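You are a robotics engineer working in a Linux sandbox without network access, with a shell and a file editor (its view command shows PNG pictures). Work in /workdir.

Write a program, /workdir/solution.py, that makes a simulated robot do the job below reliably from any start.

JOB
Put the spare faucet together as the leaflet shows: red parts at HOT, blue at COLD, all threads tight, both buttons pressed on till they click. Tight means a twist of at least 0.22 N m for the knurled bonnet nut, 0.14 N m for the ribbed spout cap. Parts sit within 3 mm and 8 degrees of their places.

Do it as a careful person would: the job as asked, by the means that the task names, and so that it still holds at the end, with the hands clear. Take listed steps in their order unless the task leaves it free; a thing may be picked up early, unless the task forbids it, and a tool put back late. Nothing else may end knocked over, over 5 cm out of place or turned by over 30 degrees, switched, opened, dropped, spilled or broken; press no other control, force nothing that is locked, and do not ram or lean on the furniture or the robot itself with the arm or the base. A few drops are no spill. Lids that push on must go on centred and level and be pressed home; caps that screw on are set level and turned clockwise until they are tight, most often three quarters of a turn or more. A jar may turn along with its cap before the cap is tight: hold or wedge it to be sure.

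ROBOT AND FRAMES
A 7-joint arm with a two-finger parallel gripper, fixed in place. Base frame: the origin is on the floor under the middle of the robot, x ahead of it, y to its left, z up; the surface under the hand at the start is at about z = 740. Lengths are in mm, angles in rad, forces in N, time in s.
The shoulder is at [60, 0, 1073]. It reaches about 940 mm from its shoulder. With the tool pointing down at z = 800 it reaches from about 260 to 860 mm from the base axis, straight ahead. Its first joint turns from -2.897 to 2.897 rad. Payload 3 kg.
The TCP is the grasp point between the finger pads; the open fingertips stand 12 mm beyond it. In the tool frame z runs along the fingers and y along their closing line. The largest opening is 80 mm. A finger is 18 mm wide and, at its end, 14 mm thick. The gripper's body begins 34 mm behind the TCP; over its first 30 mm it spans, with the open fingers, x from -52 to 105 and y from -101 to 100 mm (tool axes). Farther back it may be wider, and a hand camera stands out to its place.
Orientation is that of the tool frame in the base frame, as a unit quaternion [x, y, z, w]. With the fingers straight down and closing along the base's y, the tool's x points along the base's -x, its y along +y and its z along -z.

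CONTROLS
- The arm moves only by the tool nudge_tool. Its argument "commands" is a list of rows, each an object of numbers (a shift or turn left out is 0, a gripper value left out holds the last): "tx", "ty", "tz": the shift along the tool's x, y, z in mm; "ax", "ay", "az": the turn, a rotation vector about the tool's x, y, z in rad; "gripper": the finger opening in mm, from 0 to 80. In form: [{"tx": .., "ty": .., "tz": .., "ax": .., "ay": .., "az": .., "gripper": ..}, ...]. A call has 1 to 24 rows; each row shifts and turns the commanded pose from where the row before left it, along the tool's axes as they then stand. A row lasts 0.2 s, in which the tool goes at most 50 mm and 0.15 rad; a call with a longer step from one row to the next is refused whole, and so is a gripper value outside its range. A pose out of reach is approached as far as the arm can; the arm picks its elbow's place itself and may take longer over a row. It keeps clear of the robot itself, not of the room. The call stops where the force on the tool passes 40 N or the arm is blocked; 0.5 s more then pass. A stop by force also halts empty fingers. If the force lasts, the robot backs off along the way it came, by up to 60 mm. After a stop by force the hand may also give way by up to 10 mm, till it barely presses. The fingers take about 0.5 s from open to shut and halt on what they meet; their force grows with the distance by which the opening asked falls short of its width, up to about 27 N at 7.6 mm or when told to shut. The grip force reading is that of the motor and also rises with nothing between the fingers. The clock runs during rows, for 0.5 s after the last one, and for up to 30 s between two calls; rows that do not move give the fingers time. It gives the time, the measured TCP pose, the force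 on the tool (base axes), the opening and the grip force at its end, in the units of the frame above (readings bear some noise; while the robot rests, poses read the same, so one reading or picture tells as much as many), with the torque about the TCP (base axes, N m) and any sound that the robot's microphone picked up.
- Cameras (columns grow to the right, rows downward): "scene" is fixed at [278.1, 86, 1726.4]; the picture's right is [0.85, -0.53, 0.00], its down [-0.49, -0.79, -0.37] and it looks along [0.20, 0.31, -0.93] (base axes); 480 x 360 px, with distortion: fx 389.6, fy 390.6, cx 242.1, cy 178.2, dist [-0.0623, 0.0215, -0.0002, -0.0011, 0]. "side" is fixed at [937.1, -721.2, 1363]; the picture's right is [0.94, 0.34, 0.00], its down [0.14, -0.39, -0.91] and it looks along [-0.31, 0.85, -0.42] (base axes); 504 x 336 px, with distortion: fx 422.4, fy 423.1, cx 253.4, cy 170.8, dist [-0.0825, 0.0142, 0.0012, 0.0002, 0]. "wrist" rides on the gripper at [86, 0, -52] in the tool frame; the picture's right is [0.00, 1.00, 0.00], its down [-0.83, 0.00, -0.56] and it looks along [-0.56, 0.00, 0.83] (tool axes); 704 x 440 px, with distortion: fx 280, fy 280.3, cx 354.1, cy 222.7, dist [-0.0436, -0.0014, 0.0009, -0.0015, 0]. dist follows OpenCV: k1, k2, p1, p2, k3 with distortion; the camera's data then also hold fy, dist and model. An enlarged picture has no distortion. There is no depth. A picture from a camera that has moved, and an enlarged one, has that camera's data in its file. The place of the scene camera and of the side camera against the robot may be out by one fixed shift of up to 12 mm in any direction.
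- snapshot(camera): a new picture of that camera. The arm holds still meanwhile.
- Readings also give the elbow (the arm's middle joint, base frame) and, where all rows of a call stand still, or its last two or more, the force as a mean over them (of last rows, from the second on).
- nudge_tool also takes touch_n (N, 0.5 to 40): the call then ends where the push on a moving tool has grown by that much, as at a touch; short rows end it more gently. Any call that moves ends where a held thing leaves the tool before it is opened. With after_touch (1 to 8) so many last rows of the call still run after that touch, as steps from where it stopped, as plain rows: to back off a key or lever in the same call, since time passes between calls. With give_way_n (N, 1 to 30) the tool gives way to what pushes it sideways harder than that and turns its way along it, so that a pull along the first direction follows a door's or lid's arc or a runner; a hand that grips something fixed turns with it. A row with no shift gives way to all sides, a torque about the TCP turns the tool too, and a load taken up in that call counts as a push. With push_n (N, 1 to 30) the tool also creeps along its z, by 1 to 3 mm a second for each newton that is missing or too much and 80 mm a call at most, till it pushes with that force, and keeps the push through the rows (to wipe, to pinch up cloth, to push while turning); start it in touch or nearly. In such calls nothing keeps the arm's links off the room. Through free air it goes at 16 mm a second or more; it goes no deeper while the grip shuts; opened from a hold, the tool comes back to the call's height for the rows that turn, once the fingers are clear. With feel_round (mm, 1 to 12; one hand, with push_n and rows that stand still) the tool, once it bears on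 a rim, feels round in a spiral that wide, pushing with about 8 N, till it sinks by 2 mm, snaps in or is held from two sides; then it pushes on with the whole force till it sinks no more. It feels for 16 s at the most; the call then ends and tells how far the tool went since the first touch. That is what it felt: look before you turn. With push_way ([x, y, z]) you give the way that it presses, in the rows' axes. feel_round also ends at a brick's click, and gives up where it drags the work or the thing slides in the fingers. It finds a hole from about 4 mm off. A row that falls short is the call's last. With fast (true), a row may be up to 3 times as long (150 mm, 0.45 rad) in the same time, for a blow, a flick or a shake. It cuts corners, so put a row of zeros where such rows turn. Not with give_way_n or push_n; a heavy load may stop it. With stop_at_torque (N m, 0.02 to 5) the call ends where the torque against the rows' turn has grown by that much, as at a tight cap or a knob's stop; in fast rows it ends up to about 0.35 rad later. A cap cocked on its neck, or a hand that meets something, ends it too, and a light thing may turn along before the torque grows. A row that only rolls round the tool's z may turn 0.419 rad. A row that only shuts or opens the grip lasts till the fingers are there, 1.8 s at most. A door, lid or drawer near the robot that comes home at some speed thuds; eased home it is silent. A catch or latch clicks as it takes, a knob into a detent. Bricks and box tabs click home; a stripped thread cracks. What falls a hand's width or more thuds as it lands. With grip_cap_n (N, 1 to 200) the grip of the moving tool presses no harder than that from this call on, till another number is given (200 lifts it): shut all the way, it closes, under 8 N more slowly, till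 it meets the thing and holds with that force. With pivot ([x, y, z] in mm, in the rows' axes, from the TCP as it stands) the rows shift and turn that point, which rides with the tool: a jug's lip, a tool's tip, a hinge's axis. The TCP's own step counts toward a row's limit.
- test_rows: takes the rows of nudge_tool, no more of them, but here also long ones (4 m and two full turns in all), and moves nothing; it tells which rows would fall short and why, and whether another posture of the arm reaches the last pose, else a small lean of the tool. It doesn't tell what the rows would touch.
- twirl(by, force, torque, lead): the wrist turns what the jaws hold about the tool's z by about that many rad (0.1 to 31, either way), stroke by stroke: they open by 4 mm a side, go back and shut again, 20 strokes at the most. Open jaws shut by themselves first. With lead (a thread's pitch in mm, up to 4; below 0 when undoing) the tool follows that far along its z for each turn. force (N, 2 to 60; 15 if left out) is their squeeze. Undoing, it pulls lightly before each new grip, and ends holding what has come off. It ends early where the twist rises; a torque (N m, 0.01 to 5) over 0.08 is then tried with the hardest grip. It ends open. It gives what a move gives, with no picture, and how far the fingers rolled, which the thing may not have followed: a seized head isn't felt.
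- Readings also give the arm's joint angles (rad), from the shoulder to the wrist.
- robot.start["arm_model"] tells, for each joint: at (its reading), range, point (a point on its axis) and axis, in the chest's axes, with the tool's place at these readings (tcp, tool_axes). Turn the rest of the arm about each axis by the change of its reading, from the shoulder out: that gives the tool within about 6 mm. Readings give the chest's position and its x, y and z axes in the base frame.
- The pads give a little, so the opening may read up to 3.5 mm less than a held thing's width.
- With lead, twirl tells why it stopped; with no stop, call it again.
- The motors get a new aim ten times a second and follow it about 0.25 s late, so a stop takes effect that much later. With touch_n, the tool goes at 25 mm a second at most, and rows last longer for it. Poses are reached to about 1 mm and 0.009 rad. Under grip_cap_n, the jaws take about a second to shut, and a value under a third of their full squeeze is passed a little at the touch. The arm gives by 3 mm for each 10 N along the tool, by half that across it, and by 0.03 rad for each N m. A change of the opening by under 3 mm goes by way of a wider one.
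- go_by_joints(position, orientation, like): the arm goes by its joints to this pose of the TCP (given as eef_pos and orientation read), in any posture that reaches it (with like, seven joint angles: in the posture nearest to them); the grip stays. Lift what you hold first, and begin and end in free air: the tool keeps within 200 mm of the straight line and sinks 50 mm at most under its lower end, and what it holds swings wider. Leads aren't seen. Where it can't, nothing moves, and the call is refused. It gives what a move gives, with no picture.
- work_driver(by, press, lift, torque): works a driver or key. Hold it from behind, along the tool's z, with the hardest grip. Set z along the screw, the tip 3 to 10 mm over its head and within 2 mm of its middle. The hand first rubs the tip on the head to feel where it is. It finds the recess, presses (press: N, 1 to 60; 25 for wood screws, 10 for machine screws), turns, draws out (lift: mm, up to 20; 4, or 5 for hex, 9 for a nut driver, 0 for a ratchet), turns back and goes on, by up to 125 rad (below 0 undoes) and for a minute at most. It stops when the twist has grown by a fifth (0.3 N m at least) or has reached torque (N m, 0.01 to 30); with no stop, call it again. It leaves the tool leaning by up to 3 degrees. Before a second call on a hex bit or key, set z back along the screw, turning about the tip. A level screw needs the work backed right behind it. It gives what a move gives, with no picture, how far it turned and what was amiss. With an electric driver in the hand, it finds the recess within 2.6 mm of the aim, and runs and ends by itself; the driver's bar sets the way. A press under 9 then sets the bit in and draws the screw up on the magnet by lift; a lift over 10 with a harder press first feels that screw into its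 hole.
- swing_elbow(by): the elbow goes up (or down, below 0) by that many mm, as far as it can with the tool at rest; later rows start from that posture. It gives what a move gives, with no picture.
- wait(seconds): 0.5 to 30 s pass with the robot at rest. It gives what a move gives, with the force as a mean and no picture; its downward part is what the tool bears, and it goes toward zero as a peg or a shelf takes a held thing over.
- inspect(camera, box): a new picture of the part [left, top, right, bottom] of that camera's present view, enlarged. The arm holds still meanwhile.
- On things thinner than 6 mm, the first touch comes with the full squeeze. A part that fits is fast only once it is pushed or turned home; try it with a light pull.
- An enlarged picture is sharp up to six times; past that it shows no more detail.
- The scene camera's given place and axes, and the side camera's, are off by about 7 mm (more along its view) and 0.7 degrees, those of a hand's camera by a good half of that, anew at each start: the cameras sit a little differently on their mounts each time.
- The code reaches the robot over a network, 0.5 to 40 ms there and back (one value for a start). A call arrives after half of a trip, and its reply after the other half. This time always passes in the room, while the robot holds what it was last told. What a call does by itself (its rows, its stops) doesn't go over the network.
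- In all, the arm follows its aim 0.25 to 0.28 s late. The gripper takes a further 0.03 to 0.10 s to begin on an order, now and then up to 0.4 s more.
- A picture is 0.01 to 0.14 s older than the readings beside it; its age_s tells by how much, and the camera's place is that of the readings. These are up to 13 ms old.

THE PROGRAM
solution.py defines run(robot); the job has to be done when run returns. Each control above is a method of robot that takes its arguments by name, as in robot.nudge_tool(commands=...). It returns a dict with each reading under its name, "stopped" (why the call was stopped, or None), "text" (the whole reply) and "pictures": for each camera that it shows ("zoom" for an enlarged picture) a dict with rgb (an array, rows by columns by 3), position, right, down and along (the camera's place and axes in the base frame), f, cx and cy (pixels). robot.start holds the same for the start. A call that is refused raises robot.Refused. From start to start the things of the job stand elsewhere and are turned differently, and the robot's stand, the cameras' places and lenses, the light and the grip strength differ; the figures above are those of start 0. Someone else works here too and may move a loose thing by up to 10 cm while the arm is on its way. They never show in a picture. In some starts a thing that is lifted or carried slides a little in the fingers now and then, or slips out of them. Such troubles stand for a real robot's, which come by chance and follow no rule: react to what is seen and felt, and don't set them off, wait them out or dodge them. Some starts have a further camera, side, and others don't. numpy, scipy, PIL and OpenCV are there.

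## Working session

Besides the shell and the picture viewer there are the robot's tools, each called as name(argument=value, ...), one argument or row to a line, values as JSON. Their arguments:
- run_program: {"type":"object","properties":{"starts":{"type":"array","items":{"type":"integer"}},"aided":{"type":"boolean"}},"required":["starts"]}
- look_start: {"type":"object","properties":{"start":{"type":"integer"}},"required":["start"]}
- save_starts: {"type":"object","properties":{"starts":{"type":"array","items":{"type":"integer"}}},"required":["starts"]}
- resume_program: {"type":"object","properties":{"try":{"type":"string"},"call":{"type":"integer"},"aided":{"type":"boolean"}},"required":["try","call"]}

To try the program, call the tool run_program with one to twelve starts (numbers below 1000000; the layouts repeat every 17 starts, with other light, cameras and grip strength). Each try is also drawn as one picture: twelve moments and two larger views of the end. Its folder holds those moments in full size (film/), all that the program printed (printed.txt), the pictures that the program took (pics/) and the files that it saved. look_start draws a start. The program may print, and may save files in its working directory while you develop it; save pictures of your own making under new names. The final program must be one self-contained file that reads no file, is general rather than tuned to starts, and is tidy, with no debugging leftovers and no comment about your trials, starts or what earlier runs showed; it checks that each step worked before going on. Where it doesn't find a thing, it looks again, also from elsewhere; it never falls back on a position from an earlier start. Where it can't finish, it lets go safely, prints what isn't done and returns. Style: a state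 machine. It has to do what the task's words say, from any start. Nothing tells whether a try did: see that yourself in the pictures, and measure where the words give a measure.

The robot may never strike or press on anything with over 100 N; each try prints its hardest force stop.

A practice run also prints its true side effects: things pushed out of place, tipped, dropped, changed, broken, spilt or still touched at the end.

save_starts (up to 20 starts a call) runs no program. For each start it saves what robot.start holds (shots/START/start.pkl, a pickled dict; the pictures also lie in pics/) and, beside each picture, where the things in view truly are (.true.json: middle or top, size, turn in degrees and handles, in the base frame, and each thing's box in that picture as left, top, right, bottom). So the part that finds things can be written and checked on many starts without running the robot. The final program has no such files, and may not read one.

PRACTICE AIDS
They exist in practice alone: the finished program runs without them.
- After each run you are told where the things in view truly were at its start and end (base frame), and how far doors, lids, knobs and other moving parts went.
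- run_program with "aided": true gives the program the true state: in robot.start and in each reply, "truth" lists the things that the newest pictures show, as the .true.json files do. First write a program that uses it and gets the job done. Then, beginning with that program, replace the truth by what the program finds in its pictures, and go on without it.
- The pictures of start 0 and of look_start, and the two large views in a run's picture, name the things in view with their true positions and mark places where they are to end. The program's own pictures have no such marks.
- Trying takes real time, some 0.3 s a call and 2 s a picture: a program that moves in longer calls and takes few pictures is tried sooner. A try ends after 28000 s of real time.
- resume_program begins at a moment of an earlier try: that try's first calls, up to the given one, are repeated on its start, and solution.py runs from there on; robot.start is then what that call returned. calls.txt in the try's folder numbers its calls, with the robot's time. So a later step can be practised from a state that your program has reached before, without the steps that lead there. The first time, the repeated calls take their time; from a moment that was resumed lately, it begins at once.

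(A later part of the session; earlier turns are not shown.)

```bash
cd /workdir; cat src/65_bench.py
```

```text
# ----------------------------------------------------------------- the bench

class Trouble(Exception):
    """A move or a check went wrong; the message tells how."""


class Bench:
    """The arm among the things on the table: what is known of them, and how to get about."""

    def __init__(self, robot):
        self.arm, self.room = Arm(robot), Room()
        self.body, self.chart = None, None
        self.leaflets, self.rest = [], []
        self.loose, self.fitted = [], []
        self.mirages, self.bad_grasps = [], []

    @property
    def floor(self):
        """The height of the table as the hand camera sees it."""
        return self.body[2, 3]

    @property
    def ahead(self):
        return heading(self.body[:3, 0])

    def things(self, without=None):
        parts = [part.thing for part in self.fitted + self.loose if part is not without]
        return [(BODY, self.body), *self.rest, *parts]

    def turning(self, tool):
        """How far the wrist has to turn to get to a pose."""
        return abs(twist_of(tool) - twist_of(self.arm.aim))

    def travel(self, goal, load=NO_POINTS, gap=None):
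        """Goes to a pose through free air, no higher and no further round than it must."""
        start, width, things = self.arm.aim, max(self.arm.gap, gap or 0), self.things()
        middle = carry(self.body, (-120, 0, 0))
        middle += level(bearing(middle)) * max(0, 450 - np.linalg.norm((middle - SHOULDER)[:2]))
        routes = [(0.0, [goal])]
        for extra in (0, 30, 60, 100, 160):
            height = max(start[2, 3], goal[2, 3]) + extra
            up, over = (backed(tool, (tool[2, 3] - height) / min(tool[2, 2], -0.7)) for tool in (start, goal))
            routes.append((0.5 + extra / 80, [up, over, goal]))
            for share in (0, 1):
                turns = [pose((*middle[:2], height)) @ spin(share * wrap(bearing(middle) - bearing(tool[:3, 3])))
                         @ pose(turn=tool[:3, :3]) for tool in (up, over)]
                routes.append((2 + extra / 80, [up, *turns, over, goal]))

        def clearance(route):
            path = [tool for a, b in zip([start, *route], route) for tool in glide(a, b, 15.0, 0.15)]
            path = list(dropwhile(lambda tool: not in_reach(tool, slack=1) or backs_out(tool), path))
            if not all(in_reach(tool, slack=1) for tool in path):
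                return -np.inf
            return self.room.clearance([raised(tool, -8) for tool in path], width, things, load, least=-1) + 1

        def backs_out(tool):
            change = inverse(start) @ tool
            return np.allclose(change, pose(np.clip(change[2, 3], -35, 0) * UP), atol=0.05)

        route = best_of(routes, clearance)
        if route is None:
            raise Trouble("there is no clear way for the hand")
        self.go(*route, step=30 if len(load) else 45, gap=gap, settle=1)
        if self.arm.contortion > 0.45:
            self.arm.call("swing_elbow", by=300)

    def unwind(self, load=NO_POINTS):
        """Gives a contorted arm its plain posture back, high over the table."""
        if self.arm.contortion > 1.1:
            toward = bearing(carry(self.body, (0, -250, 0)))
            self.travel(tool_pose(SHOULDER + 430 * level(toward), toward), load)
            self.arm.call("go_by_joints", position=self.arm.reply["eef_pos"],
                          orientation=self.arm.reply["orientation"], like=[toward, -0.3, 0, 2.4, 0, 1.1, 0])
            self.arm.aim = self.arm.tool

    def go(self, *goals, **options):
        """A move that nothing should stop."""
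        stopped = self.arm.move(*goals, **options)
        short = np.linalg.norm(self.arm.tool[:3, 3] - goals[-1][:3, 3])
        if short > 2.5:
            self.arm.aim = self.arm.tool
        if stopped or short > 12:
            raise Trouble(f"a move fell short ({stopped or 'out of reach'})")

    def view_from(self, target, distance, wishes):
        """Takes the camera to the best of some (cost, yaw, slant) views of a target; tells if one was clear."""
        tools = [(cost, vantage(target, distance, yaw, slant)) for cost, yaw, slant in wishes]
        tool = best_of([(cost + 0.5 * self.turning(tool), tool) for cost, tool in tools if in_reach(tool, slack=-1)],
                       lambda tool: self.room.clearance([raised(tool, -15)], 80, self.things()) - 3)
        if tool is not None:
            self.travel(tool, gap=80)
        return tool is not None

    def view_from_above(self, target, distance, squarely=0.0):
        """squarely: how much it matters that the picture lies along the table."""
        return self.view_from(target, distance, [(15 * slant + squarely * abs(np.sin(turn)), self.ahead + turn, slant)
                                                 for turn in np.arange(12) * np.pi / 6
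                                                 for slant in (0.0, 0.15, 0.3, 0.5, 0.7)])

    def view_about(self, target, distance, yaw, slant):
        return self.view_from(target, distance, [(6 * abs(turn) + 20 * abs(more), yaw + turn, slant + more)
                                                 for turn in np.arange(-0.9, 1, 0.3) for more in (0, -0.15, 0.15)])

    def look_round(self, target, distance, radius, slant):
        """Pictures of a place from three sides; where there is no room for that, from two, further off."""
        views = []
        for turns, more in (((-1.3, 0.6, 2.5), 0), ((-0.8, 0.8), 50)):
            for turn in turns[::1 if twist_of(self.arm.aim) < 0.6 else -1] if len(views) < 2 else ():
                if self.view_about(target, distance + more, bearing(target) + turn, slant + more / 200):
                    views.append(self.arm.look(target, radius))
        return views

    def survey(self, width=400.0, spacing=230.0):
        """Pictures of the table from above, to this width on both sides of the faucet."""
        low, high = np.maximum(self.chart.low + (110, 150), (-310, -width)), self.chart.high - 150
        ys = spaced(low[1], min(high[1], width), spacing)
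        targets = [carry(self.body, (x, y, 0)) for row, x in enumerate(spaced(low[0], width - 340, spacing)[::-1])
                   for y in ys[::(-1) ** row]]
        return [self.arm.look(target, 155) for target in targets if self.view_from_above(target, 300, squarely=4)]

    def draw_chart(self, views, earlier=None):
        self.chart = Chart(self.body, views, earlier)
        self.leaflets = self.chart.leaflets()
        self.room.furniture = self.chart.walls() + self.leaflets

    def trust(self, part):
        """A find's score, less the further it lies from the faucet, where other kits may be."""
        return part.score - np.interp(np.linalg.norm(part.middle - self.body[:3, 3]), (420, 540), (0, 0.2))

    def take_stock(self, views, wanted, sought=None):
        """Finds the wanted parts (a Counter of kinds) afresh in these views; the sought kind also if it has fallen."""
        if not views:
            return
        self.loose = [part for part in self.loose if not showing(views, *part.thing)]
        known = [(BODY, self.body), *self.leaflets, *(part.thing for part in self.fitted)]
        self.rest = find_rest(views, self.floor, known) or self.rest
        most = wanted + Counter([sought])

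        def admit(finds):
            parts, self.loose = self.loose + finds, []
            for part in sorted(parts, key=self.trust, reverse=True):
                if (self.trust(part) > 0.35 and self.chart.spans(part.middle)
                        and sum(other.kind is part.kind for other in self.loose) < most[part.kind]
                        and sum(part.near(other) for other in self.mirages if other.kind is part.kind) < 2
                        and not any(part.near(other) or part.gap_to(other) < -2.5 for other in self.loose)):
                    self.loose.append(part)

        def sure():
            return [part for part in self.loose if self.trust(part) > 0.52]

        def missing():
            return wanted - Counter(part.kind for part in sure())

        if SWING_SPOUT in missing():
            admit([part for part in find_spout(views, self.floor, known) if part.score > 0.52])
        for kinds, fallen in ((missing(), False), ([sought], True)):
            others = known + self.rest + [part.thing for part in sure()]
            admit([part for kind in kinds if kind in missing() and kind is not SWING_SPOUT
                   for part in find_round(views, kind, self.chart, others, fallen)])
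        unseen = [box for box in self.room.clutter if not showing(views, *box)]
        self.room.clutter = unseen + Chart(self.body, views).clutter(self.things() + self.leaflets)

    def free_spots(self, part, turn):
        """Roomy places near a part where it could be set down with this tilt, as (cost, pose) pairs."""
        shape, low, high = part.kind.shape, self.chart.low, self.chart.high
        local = lattice(np.arange(low[0], high[0], 10), np.arange(low[1], high[1], 10), [8])[:, :, 0]
        grid = carry(self.body, local)
        free = np.min([other.distance(carry(inverse(frame), grid))
                       for other, frame in self.things(part) + self.room.clutter + self.room.furniture], axis=0)
        free = np.minimum(free, np.minimum(local[..., :2] - low, (100, high[1]) - local[..., :2]).min(-1) - 30)
        places = grid[::2, ::2].reshape(-1, 3) - 8 * UP
        far = (np.linalg.norm(places - part.middle, axis=1) / 60
               + np.maximum(abs(np.linalg.norm((places - SHOULDER)[:, :2], axis=1) - 500) - 70, 0) / 12)
        spots = []
        for yaw in np.arange(12) * np.pi / 6:
            frame = laid(shape, spin(yaw) @ turn, np.zeros(3))
            points = carry(inverse(self.body), places[:, None] + carry(frame, shape.hull[::11]))
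            spare = remap(free.astype(np.float32), (points[..., 1::-1] - low[::-1]) / 10).min(1)
            costs = np.where(spare > 8, far + np.maximum(55 - spare, 0) / 4, np.inf)
            spots += [(costs[k] + 0.3 * abs(wrap(yaw)), pose(places[k]) @ frame)
                      for k in np.argsort(costs)[:3] if np.isfinite(costs[k])]
        return spots


# ---------------------------------------------------------- planning a grasp

@dataclass(eq=False)
class Grasp:
    """A way to take a part: its pose in the tool's frame, the width held, and the opening before."""
    held: np.ndarray
    width: float
    opening: float

    def tool_at(self, frame):
        return frame @ inverse(self.held)


def lowest(tool, gap):
    """The heights of the lowest point of the fingers, and of the rest of the hand."""
    return (min(carry(tool, finger.hull)[:, 2].min() for finger in finger_shapes(round(gap))),
            carry(tool, hand_points())[:, 2].min())


def grasps_of(part, hold, turns=24, skews=(0.0,)):
    """(cost, grasp) pairs for one hold of a part: in so many turns about its axis, and so far askew to it."""
    at, axis = carry(part.frame, hold.at), part.frame[:3, :3] @ hold.axis
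    upright = abs(axis[2]) > 0.99
    across = part.frame[:3, 1] if upright else unit(np.cross(UP, axis))
    depth = hold.depth if upright else min(hold.depth, 6.0)
    deepest = max(at[2] + depth - FINGERTIP - 1.0 if abs(axis[2]) > 0.7 else 0, TABLE + 1.8)
    options = []
    for angle, skew, pitch in product(np.arange(turns) * 2 * np.pi / turns, skews, 0.095 * np.arange(-7, 10)):
        closing = unit(pose(turn=angle * axis)[:3, :3] @ across + skew * axis)
        if abs(closing[2]) > 0.52:
            continue
        down = unit(closing[2] * closing - UP)
        tool = pose(at, np.array([np.cross(closing, down), closing, down]).T) @ pose(turn=(0, pitch, 0))
        tool = backed(tool, depth)
        for cost, wider in ((0.0, 14), (2.5, 7)) if in_reach(tool) and in_reach(backed(tool, HOVER)) else ():
            lift = max(deepest - lowest(tool, hold.width + wider)[0], 0)
            grasp = Grasp(inverse(pose(lift * down / down[2]) @ tool) @ part.frame, hold.width, hold.width + wider)
            if lift < 7:
                options.append((cost + hold.cost + 6 * abs(closing[2]) + 10 * abs(skew), grasp))
    return options


HOVER = 70.0


def lean_of(tool):
    return angle_between(tool[:3, 2], -UP)


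class Planner:
    """Chooses how to take a part and how to hold the hand where it is to go."""

    def __init__(self, bench, part):
        self.bench, self.part, self.things = bench, part, bench.things(part)
        self.spots = {}

    def awkwardness(self, grasp):
        """A cost for leaning and turning the hand, and for coming in as it did when a grasp failed."""
        tool = grasp.tool_at(self.part.frame)
        failures = sum(np.linalg.norm((tool - other) * [60, 60, 60, 1]) < 30 for other in self.bench.bad_grasps)
        return 3 * lean_of(tool) + 0.3 * self.bench.turning(tool) + 6 * failures

    def room_for_hand(self, grasp):
        tool = grasp.tool_at(self.part.frame)
        shut, spread = (np.concatenate([finger.skin for finger in finger_shapes(round(gap))])
                        for gap in (grasp.width, grasp.opening))
        if distance_to([self.part.thing], carry(tool, shut)) < -2:
            return -np.inf
        way_out = [backed(tool, distance) for distance in (0, 8, 20, 35, HOVER)]
        return min(self.bench.room.clearance(way_out, grasp.opening, self.things),
                   5 * (distance_to([self.part.thing], np.concatenate([carry(at, spread) for at in way_out])) - 1.5),
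                   3 * (distance_to([self.part.thing], carry(tool, hand_points())) - 3))

    def room_for_part(self, grasp):
        tool, hull = grasp.tool_at(self.part.frame), self.part.kind.shape.hull
        load = [carry(backed(tool, distance) @ grasp.held, hull) for distance in (8, 20, 35, HOVER)]
        return 4 * distance_to(self.things, np.concatenate(load))

    def sight_to_take(self, grasp):
        """Counts a part that is hidden from the camera on the way in like a lack of room."""
        eye = carry(backed(grasp.tool_at(self.part.frame), 20), CAMERA_MOUNT[:3, 3])
        points = carry(self.part.frame, self.part.kind.shape.hull[::9])
        hidden = np.any([shape.hides(carry(inverse(frame), points), carry(inverse(frame), eye))
                         for shape, frame in self.things], axis=0)
        return AMPLE - 8 * hidden.mean()

    def seating(self, grasp, seat):
        """The best turn of a seat (a pose on the table under a post) for this grasp, and the room there."""
        kind, twist = self.part.kind, twist_of(grasp.tool_at(self.part.frame))

        def room(frame):
            tools = [grasp.tool_at(raised(frame, height)) for height in (kind.entered, kind.meets + 30)]
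            if not all(map(in_reach, tools)):
                return -np.inf
            return 4 * min(self.bench.room.clearance(tools, grasp.width + wider, self.things) for wider in (0, 8))

        frames = [seat @ spin(2 * np.pi * k / kind.ways) for k in range(kind.ways)]
        frame = best_of([(0.3 * abs(twist_of(grasp.tool_at(frame)) - twist), frame) for frame in frames], room)
        return frame, -np.inf if frame is None else room(frame)

    def to_fit(self, seat):
        """A grasp with which the part can go straight onto its seat, or None."""
        options, kind = [], self.part.kind
        for cost, grasp in grasps_of(self.part, kind.holds[0], 8 if kind is ACRYLIC_KNOB else 24):
            lean = lean_of(grasp.tool_at(seat))
            if lean < 0.3 and self.part.tilt < 0.6:
                options.append((cost + 9 * lean + self.awkwardness(grasp), grasp))
        return best_of(options, self.room_for_hand, self.room_for_part, self.sight_to_take,
                       lambda grasp: self.seating(grasp, seat)[1])

    def righting(self, grasp):
        """The best tilt in which this grasp can set the part down, how far it then drops, and a cost."""
        frame, kind = pose(turn=self.part.frame[:3, :3]), self.part.kind
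        whole = turn_of(swing(frame[:3, :3] @ kind.up, UP))
        if self.part.tilt > 2.4:
            tool = grasp.tool_at(frame)
            whole = tool[:3, 1] * np.pi / 2 * np.sign(np.cross(tool[:3, 2], -UP) @ tool[:3, 1] + 1e-6)
        options = []
        for share in (1, 0.94, 0.88, 0.82, 0.76, 0.7, 0):
            turn = pose(turn=share * whole) @ frame
            tool = grasp.tool_at(laid(kind.shape, turn, np.zeros(3)))
            tips, hand = lowest(tool, grasp.width + 8)
            drop, askew = max(1.8 - tips, 4 - hand, 0), (1 - share) * np.linalg.norm(whole)
            options.append((min(25 * askew, 38) + 0.6 * drop + 2 * lean_of(tool), share, drop, turn))
        cost, _, drop, turn = min(options, key=lambda option: option[0])
        return turn, drop, cost

    def parking(self, grasp):
        """The best pose at which this grasp can set the part down on the table, and the room there."""
        turn, drop, _ = self.righting(grasp)
        key = tuple(np.round(turn[2, :3], 2))
        if key not in self.spots:
            self.spots[key] = self.bench.free_spots(self.part, turn)

        def room(frame):
            tools = [backed(grasp.tool_at(frame), distance) for distance in (0, 30, HOVER)]
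            if not all(in_reach(tool, slack=-1) for tool in tools):
                return -np.inf
            return self.bench.room.clearance(tools, grasp.width + 8, self.things)

        frame = best_of([(cost, raised(spot, drop)) for cost, spot in self.spots[key]], room)
        return frame, -np.inf if frame is None else room(frame)

    def to_park(self):
        """A grasp with which the part can be set down in the open, upright if that can be done; or None."""
        for turns, skews in ((24, [0.0]), (48, [-0.2, -0.1, 0.0, 0.1, 0.2])):
            options = [(cost + self.righting(grasp)[2] + self.awkwardness(grasp), grasp)
                       for hold in self.part.kind.holds for cost, grasp in grasps_of(self.part, hold, turns, skews)]
            grasp = best_of(options, self.room_for_hand, self.room_for_part, lambda grasp: self.parking(grasp)[1])
            if grasp or len(options) > 300:
                return grasp
        return None
```

```bash
cd /workdir; cat src/70_job.py
```

```text
# ------------------------------------------------------------------- the job

class State(Enum):
    FIND_FAUCET = auto()
    SURVEY = auto()
    CALIBRATE = auto()
    CHOOSE = auto()
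    SEARCH = auto()
    LOCATE = auto()
    PLAN = auto()
    APPROACH = auto()
    GRASP = auto()
    PARK = auto()
    CARRY = auto()
    INSERT = auto()
    CHECK = auto()
    RETAKE = auto()
    SCREW = auto()
    PRESS = auto()
    NEXT_STEP = auto()
    AIM_SPOUT = auto()
    RECOVER = auto()
    WITHDRAW = auto()
    DONE = auto()


HOT, MIDDLE, COLD = 1, 0, -1
POSTS = {HOT: "HOT", MIDDLE: "middle", COLD: "COLD"}
LEAFLET = [(RUBBER_SEAT, HOT), (RUBBER_SEAT, COLD), (CARTRIDGES[RED], HOT), (CARTRIDGES[BLUE], COLD),
           (BONNET_NUT, HOT), (BONNET_NUT, COLD), (CHROME_BELL, HOT), (CHROME_BELL, COLD),
           (ACRYLIC_KNOB, HOT), (ACRYLIC_KNOB, COLD), (BUTTONS[RED], HOT), (BUTTONS[BLUE], COLD),
           (BRASS_DIVERTER, MIDDLE), (NYLON_RING, MIDDLE), (SWING_SPOUT, MIDDLE), (SPOUT_CAP, MIDDLE)]
TIGHT = {BONNET_NUT: 0.22, SPOUT_CAP: 0.14}
THREAD_LEAD = 1.4
PATIENCE = 8


class Job:
    """The state machine: each state is the method of the same name, and returns the next state."""

    def __init__(self, robot):
        self.robot, self.bench = robot, Bench(robot)
        self.arm = self.bench.arm
        self.steps = list(LEAFLET)
        self.hot_side, self.stems, self.overview = 1, {}, []
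        self.part = self.grip = self.goal = self.lost_at = None
        self.holding = self.parks = False
        self.resume = State.FIND_FAUCET
        self.tries, self.faults = Counter(), []

    def run(self):
        state = self.resume
        while state is not State.DONE:
            self.tries[state] += 1
            try:
                state = getattr(self, state.name.lower())()
            except (Trouble, self.robot.Refused) as trouble:
                print(f"{state.name}: {trouble}")
                state = State.DONE if state is State.WITHDRAW else State.RECOVER
            if state is not State.DONE and (self.tries[State.RECOVER] > PATIENCE or self.tries[state] > 2 * PATIENCE):
                state = State.WITHDRAW
        undone = self.faults + [f"{kind.name} on the {POSTS[post]} post" for kind, post in self.steps]
        print("Not done: " + "; ".join(undone) if undone else "The faucet is put together.")

    @property
    def kind(self):
        return self.steps[0][0]

    @property
    def wanted(self):
        return Counter(kind for kind, _ in self.steps)

    def post(self, which):
        return self.bench.body @ pose((0, which * self.hot_side * VALVE_SPAN, 0))

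    @property
    def seat(self):
        """The pose, on the table under this step's post, of the part as it has to be turned."""
        kind, which = self.steps[0]
        return self.post(which) @ spin(self.stems[which] if kind is ACRYLIC_KNOB else np.pi)

    @property
    def load(self):
        return carry(self.grip.held, self.part.kind.shape.hull)

    # ---- getting to know the table

    def find_faucet(self):
        bench, arm, sightings = self.bench, self.arm, []
        bench.go(raised(arm.aim, max(0, TABLE + 330 - arm.aim[2, 3])))
        for name in ("scene", "wrist"):
            picture = self.robot.snapshot(camera=name)["pictures"][name]
            camera = arm.camera if name == "wrist" else Camera()
            camera.balance(picture["rgb"])
            sightings.append(spot_body(View(picture, camera)))
        sightings = sorted((sighting for sighting in sightings if sighting[1] > 0.03), key=lambda s: -s[1])
        if not sightings:
            bench.go(tool_pose(SHOULDER + 420 * level(bearing(arm.aim[:3, 3]) / 2), attitude(arm.aim)[1]))
            raise Trouble("the faucet is not in sight")
        bench.body = sightings[(self.tries[State.FIND_FAUCET] - 1) % len(sightings)][0]
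        bench.view_from_above(carry(bench.body, (-70, 0, 0)), 400, squarely=4)
        view = arm.snapshot()
        arm.camera.balance(view.rgb)
        body, self.hot_side = body_by_dots(arm.look(carry(bench.body, 30 * UP), 150), bench.body)
        if body is None:
            raise Trouble("the faucet's red and blue dots are not where it seemed to be")
        bench.body = body
        self.overview = [view]
        bench.draw_chart(self.overview)
        return State.SURVEY

    def survey(self):
        self.resume = State.SURVEY
        self.overview += self.bench.survey()
        self.bench.draw_chart(self.overview)
        return State.CALIBRATE

    def calibrate(self):
        bench, views = self.bench, []
        self.resume = State.CALIBRATE if self.tries[State.CALIBRATE] % 2 else State.FIND_FAUCET
        tops = [carry(self.post(which), VALVE_TOP * UP) for which in (HOT, COLD)]
        for turn, slant in ((2.6, 0.05), (1.2, 0.45), (0, 0.85), (-1.1, 0.45)):
            if bench.view_about(carry(bench.body, (-20, 0, 45)), 200, bench.ahead + turn, slant):
                views += [self.arm.look(top - 20 * UP - 18 * bench.body[:3, 0], 48) for top in tops]
        for top in tops:
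            views += bench.look_round(top, 150, 30, 0.55)
        if len(views) < 6:
            raise Trouble("there is no room to look at the faucet")
        bench.body = calibrate(views, bench.body, self.hot_side)
        if likeness(views, BODY, bench.body) < 0.5:
            raise Trouble("the close pictures of the faucet do not agree")
        bench.draw_chart(self.overview)
        bench.take_stock(self.overview[1:], self.wanted)
        self.overview.clear()
        return State.CHOOSE

    # ---- getting hold of a part

    def choose(self):
        self.resume = State.CHOOSE
        self.bench.unwind()
        parts = [part for part in self.bench.loose if part.kind is self.kind]
        if not parts or self.lost_at is not None:
            return State.SEARCH
        self.part = max(parts, key=lambda part: self.bench.trust(part) - 0.1 * part.tilt)
        return State.LOCATE

    def search(self):
        """Looks round the place where a part went missing, or else over more and more of the table."""
        bench = self.bench
        if self.lost_at is not None:
            target, self.lost_at = np.array([*self.lost_at[:2], bench.floor]), None
            bench.take_stock(bench.look_round(target, 290, 150, 0.2), self.wanted, self.part.kind)
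            return State.CHOOSE
        self.tries[State.SURVEY] += 1
        rounds = self.tries[State.SURVEY]
        if rounds > 4:
            print(f"SEARCH: no {self.kind.name} is to be found")
            return State.WITHDRAW
        views = bench.survey(340 + 60 * rounds, 240 - 20 * rounds)
        bench.draw_chart(views, bench.chart)
        bench.take_stock(views, self.wanted, self.kind)
        return State.CHOOSE

    def lose_part(self):
        self.bench.loose.remove(self.part)
        self.lost_at = self.part.middle
        return State.SEARCH

    def locate(self):
        """Makes sure of a part, and of how it lies, from close by."""
        bench, part = self.bench, self.part
        size, others = part.kind.shape.size, bench.things(part)
        views = bench.look_round(part.middle, 150 + size, size + 14, 0.42)
        if distance_to(bench.chart.walls()[:1], part.middle[None], 150) < 150:
            bench.draw_chart([self.arm.snapshot()], bench.chart)
        seen = find_again(views, part, bench.floor, others)
        if seen.score < SURE:
            bench.mirages.append(part)
            return self.lose_part()
        part.frame, part.score = seen.frame, seen.score
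        if part.kind in CARTRIDGES.values():
            part.frame = quarter_turn(views, STEM, part.frame, others)
        return State.PLAN

    def plan(self):
        """Takes the part to fit it; or else to set it down handier; or else moves what is in its way."""
        part = self.part
        neighbours = sorted((other for other in self.bench.loose if other is not part), key=part.gap_to)
        if not neighbours or part.gap_to(neighbours[0]) > 1.5 or neighbours[0].middle[2] < part.middle[2] + 5:
            planner = Planner(self.bench, part)
            self.grip = planner.to_fit(self.seat) if part.kind is self.kind else None
            self.parks = self.grip is None
            self.grip = self.grip or planner.to_park()
            if self.grip:
                return State.APPROACH
        if not neighbours or part.gap_to(neighbours[0]) > 45:
            raise Trouble(f"there is no way to take the {part.kind.name}")
        self.part = neighbours[0]
        return State.LOCATE

    def approach(self):
        bench, part = self.bench, self.part
        tool = self.grip.tool_at(part.frame)
        bench.travel(backed(tool, HOVER), gap=self.grip.opening)
        near = carry(self.grip.held, part.kind.shape.hull)
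        bench.go(backed(tool, FINGERTIP + 8 - near[abs(near[:, 0]) < 25, 2].min()), step=20, settle=1)
        view, others = self.look_at(part.kind, part.frame), bench.things(part)
        seen = swept([view], part.kind, part.frame, patch(9.0, 0.7), others)
        seen.frame = fit([view], part.kind.shape, seen.frame, ON_TABLE, 1.5, others)
        there = (edge_share(view, *seen.thing, others) or 0) > 0.35
        if there and np.linalg.norm(seen.middle - part.middle) < 2.5:
            return State.GRASP
        bench.go(backed(tool, HOVER))
        return self.lose_part()

    def close_on(self, tool):
        """Goes gently along the fingers to a pose, and shuts them on the part."""
        arm, name = self.arm, self.part.kind.name
        arm.trim(backed(tool, (tool[:3, 3] - arm.tool[:3, 3]) @ tool[:3, 2]), within=1.0)
        if arm.move(tool, step=5, touch_n=5) or arm.trim(tool):
            raise Trouble(f"the fingers met something beside the {name}")
        arm.grip(0)
        if abs(arm.gap + 1 - self.grip.width) > 3.5:
            raise Trouble(f"the fingers did not close on the {name}")
        self.holding = True

    def grasp(self):
        bench, part, grip = self.bench, self.part, self.grip
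        tool = raised(grip.tool_at(part.frame), TABLE - bench.floor)
        bench.bad_grasps.append(tool)
        self.close_on(tool)
        bench.bad_grasps.pop()
        bench.loose.remove(part)
        view = self.look_at(part.kind, part.frame)
        held = inverse(view.tool) @ part.frame
        held = pose((0, -carry(held, carry(inverse(grip.held), np.zeros(3)))[1], 0)) @ held
        grip.held = inverse(view.tool) @ fit([view], part.kind.shape, view.tool @ held, JUST_TAKEN, 2.0,
                                             bench.things(), axes=backed(view.tool, -PAD_MIDDLE))
        bench.go(backed(tool, 10), backed(tool, HOVER), step=20)
        return State.PARK if self.parks else State.CARRY

    def look_at(self, kind, frame):
        """A close picture of a part; of the spout, of its hub and the tube next to it."""
        if kind is SWING_SPOUT:
            return self.arm.look(carry(frame, (10, 0, 18)), 42)
        return self.arm.look(carry(frame, kind.shape.middle), kind.shape.size + 8)

    def look_in_hand(self):
        """Sees whether the part has slid in the fingers, and by how much."""
        kind, grip = self.part.kind, self.grip
        if self.arm.gap < 2:
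            raise Trouble(f"the {kind.name} has slipped out of the fingers")
        view = self.look_at(kind, self.arm.tool @ grip.held)
        before = view.tool @ grip.held
        self.part.frame = find_in_hand(view, kind, before, self.bench.things())
        grip.held = inverse(view.tool) @ self.part.frame
        return np.linalg.norm(carry(self.part.frame, kind.shape.hull) - carry(before, kind.shape.hull), axis=1).max()

    def let_go(self, distance):
        self.arm.grip(self.arm.gap + 9)
        self.holding = False
        self.bench.go(backed(self.arm.aim, 8), backed(self.arm.aim, distance), step=20, settle=1)

    def park(self):
        """Sets the held part down in the open, as upright as the hand can."""
        bench, part = self.bench, self.part
        self.look_in_hand()
        goal = Planner(bench, part).parking(self.grip)[0]
        if goal is None:
            raise Trouble(f"there is no free place for the {part.kind.name}")
        tool = raised(self.grip.tool_at(goal), TABLE - bench.floor)
        bench.travel(backed(tool, HOVER), self.load)
        bench.go(raised(tool, 15), step=15)
        self.arm.move(tool, step=2, touch_n=3)
        self.let_go(HOVER)
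        part.frame = goal
        if part.tilt < 0.6:
            upright = swing(goal[:3, :3] @ part.kind.up, UP) @ pose(turn=goal[:3, :3])
            part.frame = laid(part.kind.shape, upright, np.array([*part.middle[:2], bench.floor]))
        bench.loose.append(part)
        bench.take_stock(bench.look_round(part.middle, 260, 60 + part.kind.shape.size, 0.25), self.wanted, part.kind)
        return State.CHOOSE

    # ---- putting it on

    def carry(self):
        self.goal = Planner(self.bench, self.part).seating(self.grip, self.seat)[0]
        if self.goal is None or lean_of(self.grip.tool_at(self.goal)) > 0.45:
            return State.PARK
        self.bench.travel(self.tool_over(self.kind.meets + 30), self.load)
        self.bench.go(self.tool_over(self.kind.meets + 12), step=10)
        return State.CARRY if self.look_in_hand() > 4 else State.INSERT

    def tool_over(self, height):
        """The tool pose that has the held part on its post's axis at this height."""
        return self.grip.tool_at(raised(self.goal, height))

    @property
    def depth(self):
        """The height of the held part's underside over the table."""
        return (self.arm.tool @ self.grip.held)[2, 3] - self.bench.floor

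    def insert(self):
        """Lowers the part onto its post; where it bears on a rim, feels round for the way in."""
        arm, kind, held = self.arm, self.kind, self.grip.held
        arm.clicked = False
        self.bench.go(self.tool_over(kind.meets + 4), step=5)
        arm.trim(self.tool_over(kind.meets + 4), within=0.5)
        arm.move(self.tool_over(max(kind.lands, kind.entered - 8) - 2), step=2.5, touch_n=6)
        down = (-held[:3, 2]).tolist()
        if self.depth > kind.entered and arm.gap > 2:
            arm.nudge([{}] * 3, push_n=8, feel_round=3, push_way=down)
        if self.depth > kind.entered and arm.gap > 2 and kind is ACRYLIC_KNOB:
            turns = np.outer(np.repeat([0.06, -0.06, 0.06, -0.06, 0.06], [2, 4, 6, 8, 4]), held[:3, 2])
            arm.nudge([dict(zip(("ax", "ay", "az"), turn)) for turn in turns.tolist()],
                      push_n=6, push_way=down, pivot=held[:3, 3].tolist())
        if self.depth > kind.entered:
            arm.move(raised(arm.aim, kind.lands - 2 - self.depth), step=2.5, touch_n=6)
        if self.depth > kind.entered and arm.gap > 2:
            self.bench.go(raised(arm.aim, kind.meets + 30 - self.depth), step=10)
            print(f"INSERT: the {kind.name} did not go on")
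            return State.CARRY if self.tries[State.INSERT] % 2 else State.PARK
        self.resume = State.CHECK
        self.let_go(45)
        return State.CHECK

    def height_seen(self):
        """The height at which new pictures show this step's part on its post, or None if they don't."""
        bench, kind = self.bench, self.kind
        frame = raised(self.goal, kind.home)
        views = [] if kind is RUBBER_SEAT else [self.look_at(kind, frame)]
        self.part = find_on_post(views, kind, frame, bench.things())
        if self.part.score < SURE:
            middle = carry(frame, kind.shape.middle * UP)
            views = bench.look_round(middle, 185, min(kind.shape.size + 15, 50), 0.1 if kind is RUBBER_SEAT else 0.45)
            self.part = find_on_post(views, kind, frame, bench.things())
        return self.part.frame[2, 3] - bench.floor if self.part.score > SURE - 0.1 else None

    def check(self):
        """Sees whether the part is on its post and has gone down as far as it should."""
        height = self.height_seen()
        if height is None:
            print(f"CHECK: the {self.kind.name} is not on its post")
            self.lost_at = self.seat[:3, 3]
            return State.SEARCH
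        if height > self.kind.lands + 2:
            print(f"CHECK: the {self.kind.name} sits too high")
            return State.RETAKE
        if self.kind in TIGHT:
            return State.SCREW
        return State.PRESS if self.kind in BUTTONS.values() else State.NEXT_STEP

    def retake(self):
        """Takes a part that is stuck on its post, and draws it off."""
        bench, arm = self.bench, self.arm
        tool = raised(self.grip.tool_at(self.part.frame), TABLE - bench.floor)
        bench.travel(backed(tool, HOVER), gap=self.grip.width + 14)
        self.close_on(tool)
        bench.go(self.tool_over(self.kind.meets + 30), step=5)
        return State.CARRY

    def screw(self):
        """Turns the nut or cap down, stroke by stroke, then tightens it slowly against the torque reading."""
        bench, arm, kind = self.bench, self.arm, self.kind
        hold, foot = kind.holds[0], self.seat[:3, 3] * (1, 1, 0) + TABLE * UP

        def tool(twist, height):
            return tool_pose(foot + (height + hold.at[2] + PAD_MIDDLE) * UP, bearing(foot) + twist)

        def turn(angle, step, torque):
            row = {"az": step, "tz": step * THREAD_LEAD / (2 * np.pi)}
            stopped = arm.nudge([row] * int(angle / step), stop_at_torque=torque)
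            arm.grip(hold.width + 9)
            if stopped and "torque" not in stopped:
                raise Trouble(f"the {kind.name} could not be turned ({stopped})")
            return bool(stopped)

        def take(height):
            back = attitude(tool(first, height))[1] - attitude(arm.aim)[1]
            count = int(np.ceil(abs(back) / 0.4))
            arm.nudge([{"az": float(-back / count)} for _ in range(count)])
            bench.go(tool(first, height), step=10)
            arm.trim(tool(first, height))
            arm.grip(0)
            if abs(arm.gap + 1 - hold.width) > 3.5:
                raise Trouble(f"the {kind.name} is not on its post")

        twists = np.arange(*TWIST_RANGE, 0.15)[1:]
        clear = [in_reach(at) and bench.room.clearance([at], hold.width + 9, bench.things()) > 1
                 for at in (tool(twist, kind.home) for twist in twists)]
        last, first = twists[blobs_of(np.array([clear]))[0][[0, -1], 1]]
        bench.travel(tool(first, kind.lands + 45), gap=hold.width + 9)
        height = kind.lands
        for _ in range(int(40 / (first - last))):
            take(height)
            if turn(first - last, 0.3, 0.11) and height < kind.home + 2.2:
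                break
            height = max(height - (first - twist_of(arm.tool)) * THREAD_LEAD / (2 * np.pi), kind.home)
        reached = 0.0
        for torque in (0.3, 0.3, 0.26, 0.235, TIGHT[kind] + 0.02):
            if reached <= torque:
                take(kind.home)
                reached = max(reached, torque * turn(0.73, 0.03, torque))
        bench.go(backed(arm.aim, 45), step=20, settle=1)
        self.height_seen()
        if reached < TIGHT[kind]:
            self.faults.append(f"the {kind.name} on the {POSTS[self.steps[0][1]]} post is not tight")
        return State.NEXT_STEP

    def press(self):
        """Presses the button on with the shut fingertips till it clicks."""
        bench, arm, kind = self.bench, self.arm, self.kind
        top = self.seat[:3, 3] * (1, 1, 0) + (TABLE + kind.home + 14 + FINGERTIP) * UP
        tools = [tool_pose(top, bearing(top) + twist) for twist in np.arange(*TWIST_RANGE, 0.25)]
        tool = best_of([(bench.turning(tool), tool) for tool in tools if in_reach(tool)],
                       lambda tool: bench.room.clearance([raised(tool, 8)], 0, bench.things()))
        bench.travel(raised(tool, 35), gap=0)
        for force in (25, 34):
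            bench.go(raised(tool, 7), step=10)
            arm.trim(raised(tool, 7))
            arm.move(raised(tool, -14), step=1, touch_n=force)
            if arm.clicked:
                break
        bench.go(raised(tool, 35), step=10)
        arm.grip(40)
        self.height_seen()
        if not arm.clicked:
            self.faults.append(f"the {kind.name} did not click")
        return State.NEXT_STEP

    def next_step(self):
        bench = self.bench
        if self.kind is BONNET_NUT:
            stem = raised(self.post(self.steps[0][1]), CARTRIDGES[RED].home)
            views = bench.look_round(carry(stem, STEM.middle), 135, 18, 0.5)
            self.stems[self.steps[0][1]] = heading(quarter_turn(views, STEM, stem, ())[:3, 0]) - bench.ahead
        bench.fitted.append(Part(self.kind, raised(self.goal, self.kind.home)))
        self.steps.pop(0)
        self.tries.clear()
        return State.CHOOSE if self.steps else State.AIM_SPOUT

    def aim_spout(self):
        """Swings the spout back to the labels' side if it has turned along with its cap."""
        bench, arm = self.bench, self.arm
        self.resume = State.AIM_SPOUT
        self.part = next(part for part in bench.fitted if part.kind is SWING_SPOUT)
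        home = raised(self.post(MIDDLE) @ spin(np.pi), SWING_SPOUT.home)
        bench.view_from_above(carry(home, (40, 0, 30)), 260)
        self.part.frame = find_swung(arm.snapshot(), home, bench.things(self.part))
        swung = turn_of(inverse(home) @ self.part.frame)[2]
        if abs(swung) < 0.02:
            return State.WITHDRAW
        planner = Planner(bench, self.part)
        self.grip = best_of([(cost + planner.awkwardness(grasp), grasp)
                             for cost, grasp in grasps_of(self.part, TUBE_HOLDS[-2])
                             if in_reach(grasp.tool_at(home))], planner.room_for_hand)
        if self.grip is None:
            raise Trouble("there is no way to take the spout")
        bench.travel(backed(self.grip.tool_at(self.part.frame), HOVER), gap=self.grip.opening)
        self.close_on(self.grip.tool_at(self.part.frame))
        self.holding = False
        bench.go(*(self.grip.tool_at(home @ spin(np.sign(swung) * angle))
                   for angle in spaced(0, abs(swung), 0.04)[::-1]), settle=1)
        arm.trim(self.grip.tool_at(home))
        self.let_go(HOVER)
        return State.AIM_SPOUT

    # ---- when something goes wrong, and at the end

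    def recover(self):
        """Frees the hand, sees whether it still holds its part, and takes the job up from there."""
        arm = self.arm
        arm.call("wait", seconds=0.5)
        if self.holding and arm.gap < 2:
            self.holding, self.lost_at, self.resume = False, arm.tool[:3, 3], State.CHOOSE
        if not self.holding:
            arm.grip(arm.gap + 9)
        arm.move(backed(arm.aim, np.clip(TABLE + 170 - arm.tool[2, 3], 1, 100)), step=5, touch_n=15)
        if self.bench.chart:
            self.bench.unwind(self.load if self.holding else NO_POINTS)
        return State.PARK if self.holding else self.resume

    def withdraw(self):
        """Sets down what the hand may still hold, and takes the hand out of the way."""
        arm = self.arm
        if self.holding:
            arm.move(raised(arm.aim, TABLE - arm.aim[2, 3]), step=5, touch_n=3)
        self.let_go(HOVER)
        if self.bench.chart:
            self.bench.view_from_above(carry(self.bench.body, (-120, 0, 0)), 380)
        return State.DONE


def run(robot):
    Job(robot).run()
```

```bash
cd /workdir; cat dev/wrap.py dev/build.sh dev/lg.sh dev/rs.py dev/ed.py dev/lib.py; ls runs | tail -20; df -h . | tail -1
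```

```text
# ---- dev wrapper
import pickle as _pk, traceback as _tb, time as _time, sys as _sys
np.set_printoptions(precision=2, suppress=True, linewidth=200)
_LOG = open('log.txt', 'w')
_N = [0]
def L(*a): print(*a, file=_LOG, flush=True)
_view_of = Arm.view_of
def _vo(self, picture):
    v = _view_of(self, picture); _N[0] += 1; v.number = _N[0]
    p = {k: x for k, x in picture.items() if k != 'rgb'}
    p['png'] = cv2.imencode('.png', picture['rgb'])[1]
    f = _sys._getframe(2)
    _pk.dump(dict(picture=p, tool=self.tool, gap=self.gap, error=self.camera.error, cast=self.camera.cast, time=self.reply['time'], by=f.f_code.co_name), open(f'v{_N[0]:03d}.pkl', 'wb'))
    L(f'  pic {_N[0]} by {f.f_code.co_name}')
    return v
Arm.view_of = _vo
def _aim(self, a):
    f = self.aim
    for row in a.get('commands', []): f = f @ pose([row.get(k, 0) for k in ("tx", "ty", "tz")], [row.get(k, 0) for k in ("ax", "ay", "az")])
    return f
_call = Arm.call
def _c(self, control, **a):
    s = _call(self, control, **a); r = self.reply; lean, yaw = attitude(self.tool)
    L(f"    t{r['time']:.0f} n{len(a.get('commands', []))} {({k: v for k, v in a.items() if k not in ('commands', 'push_way')}) or ''} p{r['eef_pos']} e{self.tool[:3, 3] - _aim(self, a)[:3, 3]} j3 {r['joint angles'][2]:.1f} yaw{yaw:.2f} lean{np.linalg.norm(lean):.2f} F{r['force']} Mz{r['moment'][2]} g{r['finger_gap']}/{r['grip_force']}", r.get('heard') or '', (s or '')[:70], *[v for k, v in r.items() if 'reach' in k and control != 'swing_elbow'])
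    return s
Arm.call = _c
_run = run
def run(robot):
    t = _time.time()
    try: _run(robot)
    except Exception: L(_tb.format_exc()); print('CRASH', _tb.format_exc()[-200:])
    print(f'real {_time.time() - t:.0f}s cpu {_time.process_time():.0f}s pics {_N[0]} MB {__import__("resource").getrusage(0).ru_maxrss >> 10}')
def _f(fr): return f"{fr[:3,3]} yaw{np.degrees(heading(fr[:3,0])):.1f} tilt{np.degrees(angle_between(fr[:3,2],UP)):.1f}"
def _state(name):
    m = getattr(Job, name)
    def w(self):
        L(f"{name.upper()} {self.steps[0][0].name if self.steps else ''} call{_CALLS[0]}"); t = _time.process_time(); _JOB[:] = [self]
        if name in ('choose', 'search', 'plan', 'aim_spout'): _save(self)
        s = m(self); p = self.part
        if name in ('calibrate', 'search', 'park'):
            L('  body', _f(self.bench.body), 'err', self.arm.camera.error[:3, 3], 'clutter', len(self.bench.room.clutter), 'leaflets', len(self.bench.leaflets), 'rest', len(self.bench.rest))
            for q in self.bench.loose: L('   stock', q.kind.name, _f(q.frame), f'{q.score:.2f}')
        if name in ('locate', 'check', 'screw', 'press'): L('  => part', p.kind.name, _f(p.frame), f'h{p.frame[2,3]-self.bench.floor:.1f} score {p.score:.2f}', _true(p))
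        if name in ('plan', 'grasp', 'carry') and self.grip: L('  => held', self.grip.held[:3, 3], self.grip.held[:3, 2], self.grip.opening, 'parks' * self.parks)
        if name == 'next_step' and len(self.steps) in (10, 11): L('  => stems', {k: round(np.degrees(v + self.bench.ahead) % 90, 1) for k, v in self.stems.items()})
        if _time.process_time() - t > 3: L(f'  cpu {_time.process_time() - t:.0f}')
        return s
    setattr(Job, name, w)
_JOB = []; _CALLS = [0]
for _s in State:
    if _s is not State.DONE: _state(_s.name.lower())
_KINDS = {k.name: k for k, _ in LEAFLET}
def _save(j):
    b = j.bench; P = lambda ps: [(p.kind.name, p.frame, p.score) for p in ps]; B = lambda ts: [([(q.bounds, q.frame) for q in s.pieces], f) for s, f in ts]
    _pk.dump(dict(body=b.body, low=b.chart.low, high=b.chart.high, leaflets=B(b.leaflets), furniture=B(b.room.furniture), clutter=B(b.room.clutter), rest=[f for _, f in b.rest], loose=P(b.loose), fitted=P(b.fitted), mistakes=P(b.mirages), left=len(j.steps), hot=j.hot_side, stems=j.stems, error=j.arm.camera.error, cast=j.arm.camera.cast, aim=j.arm.aim, lens={k: (np.zeros((440, 704, 0)) if k == 'rgb' else v) for k, v in j.arm.lens.items()}, lost=j.lost_at, part=b.loose.index(j.part) if j.part in b.loose else None, reply={k: j.arm.reply[k] for k in ('eef_pos', 'orientation', 'finger_gap', 'time')}), open(f's{_CALLS[0]:04d}.pkl', 'wb'))
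def _restore(robot, d):
    robot.start.setdefault('pictures', {}); robot.start['pictures'] = {'wrist': d['lens']}
    j = Job(robot); b = j.bench; P = lambda ps: [Part(_KINDS[n], f, s) for n, f, s in ps]; B = lambda ts: [(Shape(*[Block(*q, frame=g) for q, g in s]), f) for s, f in ts]
    b.body = d['body']; b.chart = Chart.__new__(Chart); b.chart.low, b.chart.high, b.chart.body = d['low'], d['high'], d['body']
    b.leaflets, b.room.furniture, b.room.clutter = B(d['leaflets']), B(d['furniture']), B(d['clutter']); b.rest = [(SPOUT_REST, f) for f in d['rest']]
    b.loose, b.fitted, b.mirages = P(d['loose']), P(d['fitted']), P(d['mistakes']); j.steps = LEAFLET[16 - d['left']:]; j.hot_side, j.stems = d['hot'], d['stems']
    j.arm.camera.error, j.arm.camera.cast, j.arm.aim, j.lost_at = d['error'], d['cast'], d['aim'], d['lost']; j.part = None if d['part'] is None else b.loose[d['part']]
    return j
_fa = find_again
def find_again(views, part, *a, **k):
    r = _fa(views, part, *a, **k); L('  again', part.kind.name, r.middle - part.middle, f'{r.score:.2f}'); _note(views, part.kind, r.frame); return r
def _note(views, kind, frame):
    for v in views: _NOTES[v.number] = (kind.name, frame)
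    _pk.dump(_NOTES, open('notes.pkl', 'wb'))
_NOTES = {}
_fh = find_in_hand
def find_in_hand(view, kind, frame, others):
    _note([view], kind, frame); r = _fh(view, kind, frame, others); T = inverse(view.tool)
    L('  inhand', (T @ r)[:3, 3] - (T @ frame)[:3, 3], turn_of(T @ r @ inverse(T @ frame)), f'{edge_share(view, kind.shape, frame, others) or 0:.2f} -> {edge_share(view, kind.shape, r, others) or 0:.2f}'); _note([view], kind, r); return r
_la = Job.look_at
def _l(self, kind, frame, *a):
    v = _la(self, kind, frame, *a); _note([v], kind, frame); return v
Job.look_at = _l
_TRUTH = []
def _true(p):
    if not _TRUTH: return ''
    ts = _TRUTH[0]; ts = ts['things'] if isinstance(ts, dict) else ts
    ts = [t for t in ts if t['name'].endswith(p.kind.name)]
    if not ts: return ''
    t = min(ts, key=lambda t: np.linalg.norm(p.middle - t['centre'])); return f"TRUE d{p.middle - t['centre']} {({k: v for k, v in t.items() if k not in ('name', 'centre', 'box', 'handles', 'boxes')})}"
class _R:
    def __init__(s, r): s._r = r; s.start = dict(r.start); s.Refused = r.Refused
    def __getattr__(s, n):
        f = getattr(s._r, n)
        def g(**k):
            _CALLS[0] += 1; r = f(**k)
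            if r.get('truth') and r.get('pictures'): _TRUTH[:] = [r['truth']]
            return r
        return g
_print = print
def print(*a, **k):
    _print(*a, **k)
    if 'file' not in k: L('!!', *a)
_run2 = run
def run(robot): _run2(_R(robot))
#!/bin/bash
cd /workdir; cat src/[0-9]*.py > solution.py; for f in "$@"; do cat $f >> solution.py; done; python3 -m py_compile solution.py && wc -l solution.py
#!/bin/bash
# compact log
grep -v "^    t\|^  pic\|^   stock" runs/$1/log.txt | sed "s/'size': \[[^]]*\], //; s/'foot_top_z'/z/; s/'yaw'/y/; s/'tilt'/t/; s/  */ /g" | awk '/^[A-Z_]+ /{ if ($1=="CHOOSE") printf "\n%s", $0; else printf " %s", $1; next} {printf "%s", $0}' | sed 's/=> part [a-z ]*//g; s/again [a-z ]*/ag/g'; echo
import sys,base64,os
run,call=sys.argv[1],int(sys.argv[2]); state=sys.argv[3] if len(sys.argv)>3 else 'CHOOSE'
d=base64.b64encode(open(f'/workdir/runs/{run}/s{call:04d}.pkl','rb').read()).decode()
open('/tmp/rs.py','w').write(f'''
import base64
_D=_pk.loads(base64.b64decode("{d}")); _CALLS[0]={call}
def _before(j): pass
def _run(robot):
    j=_restore(robot,_D); j.resume=State.{state}
    if not _before(j): j.run()
''')
os.system('/workdir/dev/build.sh dev/wrap.py /tmp/rs.py '+' '.join(sys.argv[4:]))
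def sub(f,a,b):
    f='/workdir/src/'+[x for x in __import__('os').listdir('/workdir/src') if x.startswith(str(f))][0]
    s=open(f).read(); assert s.count(a)>=1,(f,a); open(f,'w').write(s.replace(a,b,1))
def between(f,a,b,new):
    f='/workdir/src/'+[x for x in __import__('os').listdir('/workdir/src') if x.startswith(str(f))][0]
    s=open(f).read(); i=s.index(a); j=s.index(b,i) if b else len(s); open(f,'w').write(s[:i]+new+s[j:])
import sys,pickle,glob,json,time,os
for _f in sorted(glob.glob('/workdir/src/[0-9]*.py')): exec(compile(open(_f).read(),_f,'exec'))
sys.path.insert(0,'/workdir/dev')
from mont import mont
np.set_printoptions(precision=2,suppress=True,linewidth=200)
PAL=np.array([[90,160,90],[255,255,255],[0,0,0],[0,0,255],[255,60,0],[0,200,255],[60,100,150],[200,0,200],[60,60,60]],np.uint8)
def truth_of(i):
    T={}
    for c in ('scene','wrist','side'):
        for t in json.load(open(f'/workdir/shots/{i%17}/pics/000_{c}.true.json'))['things']: T[(t['name'],tuple(t['centre']))]=t
    return list(T.values())
def draw(view,things,im=None,col=(0,0,255),k=1):
    im=view.rgb[...,::-1].copy() if im is None else im
    for shape,frame in things:
        for u in view.outline(shape,frame,gap=1.2)[1]: cv2.circle(im,tuple(np.round(((u+.5)*k-.5)).astype(int)),0 if view.scale(frame[:3,3])*k<3 else 1,col,-1)
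    return im
class _A(Arm):
    def __init__(s,d,cam): s.d=d; s.camera=cam
    tool=property(lambda s:s.d['tool']); gap=property(lambda s:s.d['gap'])
def load(run,ns=None,cam=None):
    fs=sorted(glob.glob(f'/workdir/runs/{run}/v[0-9]*.pkl'))
    if cam is None:
        cam=Camera(); d=pickle.load(open(fs[-1],'rb')); cam.error=d['error']; cam.cast=d['cast']
    out=[]
    for k,f in enumerate(fs,1):
        if ns is not None and k not in ns: continue
        d=pickle.load(open(f,'rb')); d['picture']['rgb']=cv2.imdecode(d['picture']['png'],1)
        v=_A(d,cam).view_of(d['picture']); v.d=d; v.number=k; out.append(v)
    return out
def bgr(v): return v.rgb[...,::-1].copy()
import re
def body_of(run):
    t=open(f'/workdir/runs/{run}/printed.txt').read()
    m=re.search(r'cal \d+ \[(.*?)\] (\S+)',t); return pose([float(x) for x in m[1].split()])@spin(float(m[2]))
RUNS={int(r.split('start')[1]):r.split('/')[-1] for r in sorted(glob.glob('/workdir/runs/01[23]_*')) if 'cal ' in open(r+'/printed.txt').read()}
def split(vs):
    return [v for v in vs if v.focal<800 and v.number!=2],[v for v in vs if v.focal>=800 and v.number>2]
def split(i,vs):
    if RUNS[i].startswith('012'): return vs[:1]+vs[10:],vs[2:10]
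    return vs[:1]+vs[2:-9],vs[-9:]
_x=np.load('/workdir/dev/fix_mix.npy'); CAM0=Camera(); CAM0.error=pose(_x[:3],_x[3:6]/100)
def old(f):
    p=pickle.load(open(f'/workdir/runs/{f}.pkl','rb')); v=View(p,CAM0)
    v.tool=pose(p['tcp'],(v.told@inverse(CAMERA_MOUNT))[:3,:3]); v.told=v.tool@CAMERA_MOUNT; return v
KN={'rubber seat':RUBBER_SEAT,'red cartridge':CARTRIDGES[RED],'blue cartridge':CARTRIDGES[BLUE],'knurled bonnet nut':BONNET_NUT,'chrome bell':CHROME_BELL,'acrylic knob':ACRYLIC_KNOB,'red button':BUTTONS[RED],'blue button':BUTTONS[BLUE],'brass diverter':BRASS_DIVERTER,'nylon ring':NYLON_RING,'ribbed spout cap':SPOUT_CAP}
def crop(v,c,n=100,k=2,things=(),label='',tints=False):
    im=PAL[v.tints] if tints else bgr(v); u=v.project(c)
    im=cv2.warpAffine(im,np.array([[k,0,k*(n/2-u[0])],[0,k,k*(n/2-u[1])]]),(int(n*k),int(n*k)),flags=cv2.INTER_NEAREST if tints else cv2.INTER_CUBIC)
    for s,f in things:
        for p in v.outline(s,f)[1]: cv2.circle(im,tuple(np.round((p-u+n/2)*k).astype(int)),0 if k*v.scale(c)<4 else 1,(0,0,255),-1)
    cv2.putText(im,label,(2,12),0,.45,(0,255,255)); return im
013_start9
014_start8
015_start0
015_start10
015_start8
016_start8
017_start8
018_start0
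019_start11
019_start3
019_start6
019_start7
019_start8
019_start9
020_start1
020_start12
020_start13
020_start2
020_start4
020_start5
/dev/vda        252G  3.3G   78G   5% /
```

```bash
cd /workdir; dev/lg.sh 020_start5 | cut -c1-200 | head -150
```

```text
 FIND_FAUCET SURVEY CALIBRATE body [610.09 255.06 740.36] yaw0.0 tilt0.0 err [-0.23 2.64 0.53] clutter 15 leaflets 1 rest 1 cpu 25
CHOOSE rubber seat call57 LOCATE ag[0.28 0.08 0. ] 0.88 [355.34 236.99 740.36] yaw0.3 tilt0.0 h0.0 score 0.88 TRUE d[ 0.34 -0.01 0.36] {y: -26.0, t: 0, z: [740.0, 750.0]} PLAN => held [ 0. 0. 17.] [ 0
CHOOSE rubber seat call84 LOCATE ag[ 0.19 -0.11 0. ] 0.86 [452.94 414.05 740.36] yaw0.5 tilt0.0 h0.0 score 0.86 TRUE d[-0.06 0.05 0.36] {y: 84.0, t: 0, z: [740.0, 750.0]} PLAN => held [ 0. 0. 17.] [ 0
CHOOSE red cartridge call115 LOCATE ag[0. 0. 0.] 0.00 [318.88 31.81 740.36] yaw-0.0 tilt0.0 h0.0 score 0.77 TRUE d[-0.12 -0.19 0.61] {y: 175.0, t: 0, z: [740.0, 787.0]} SEARCH body [610.09 255.06 740.
CHOOSE red cartridge call119 LOCATE ag[0. 0. 0.] 0.00 [319.28 32.12 740.36] yaw0.0 tilt0.0 h0.0 score 0.76 TRUE d[0.28 0.12 0.61] {y: 175.0, t: 0, z: [740.0, 787.0]} SEARCH body [610.09 255.06 740.36]
CHOOSE red cartridge call123 SEARCH body [610.09 255.06 740.36] yaw0.0 tilt0.0 err [-0.23 2.64 0.53] clutter 16 leaflets 2 rest 1 cpu 32
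CHOOSE red cartridge call149 SEARCH body [610.09 255.06 740.36] yaw0.0 tilt0.0 err [-0.23 2.64 0.53] clutter 17 leaflets 2 rest 1 cpu 38
CHOOSE red cartridge call183 SEARCH body [610.09 255.06 740.36] yaw0.0 tilt0.0 err [-0.23 2.64 0.53] clutter 20 leaflets 2 rest 1 cpu 53
CHOOSE red cartridge call224 SEARCH body [610.09 255.06 740.36] yaw0.0 tilt0.0 err [-0.23 2.64 0.53] clutter 18 leaflets 4 rest 1 cpu 56
CHOOSE red cartridge call274 SEARCH!! SEARCH: no red cartridge is to be found body [610.09 255.06 740.36] yaw0.0 tilt0.0 err [-0.23 2.64 0.53] clutter 18 leaflets 4 rest 1 WITHDRAW!! Not done: red car
```

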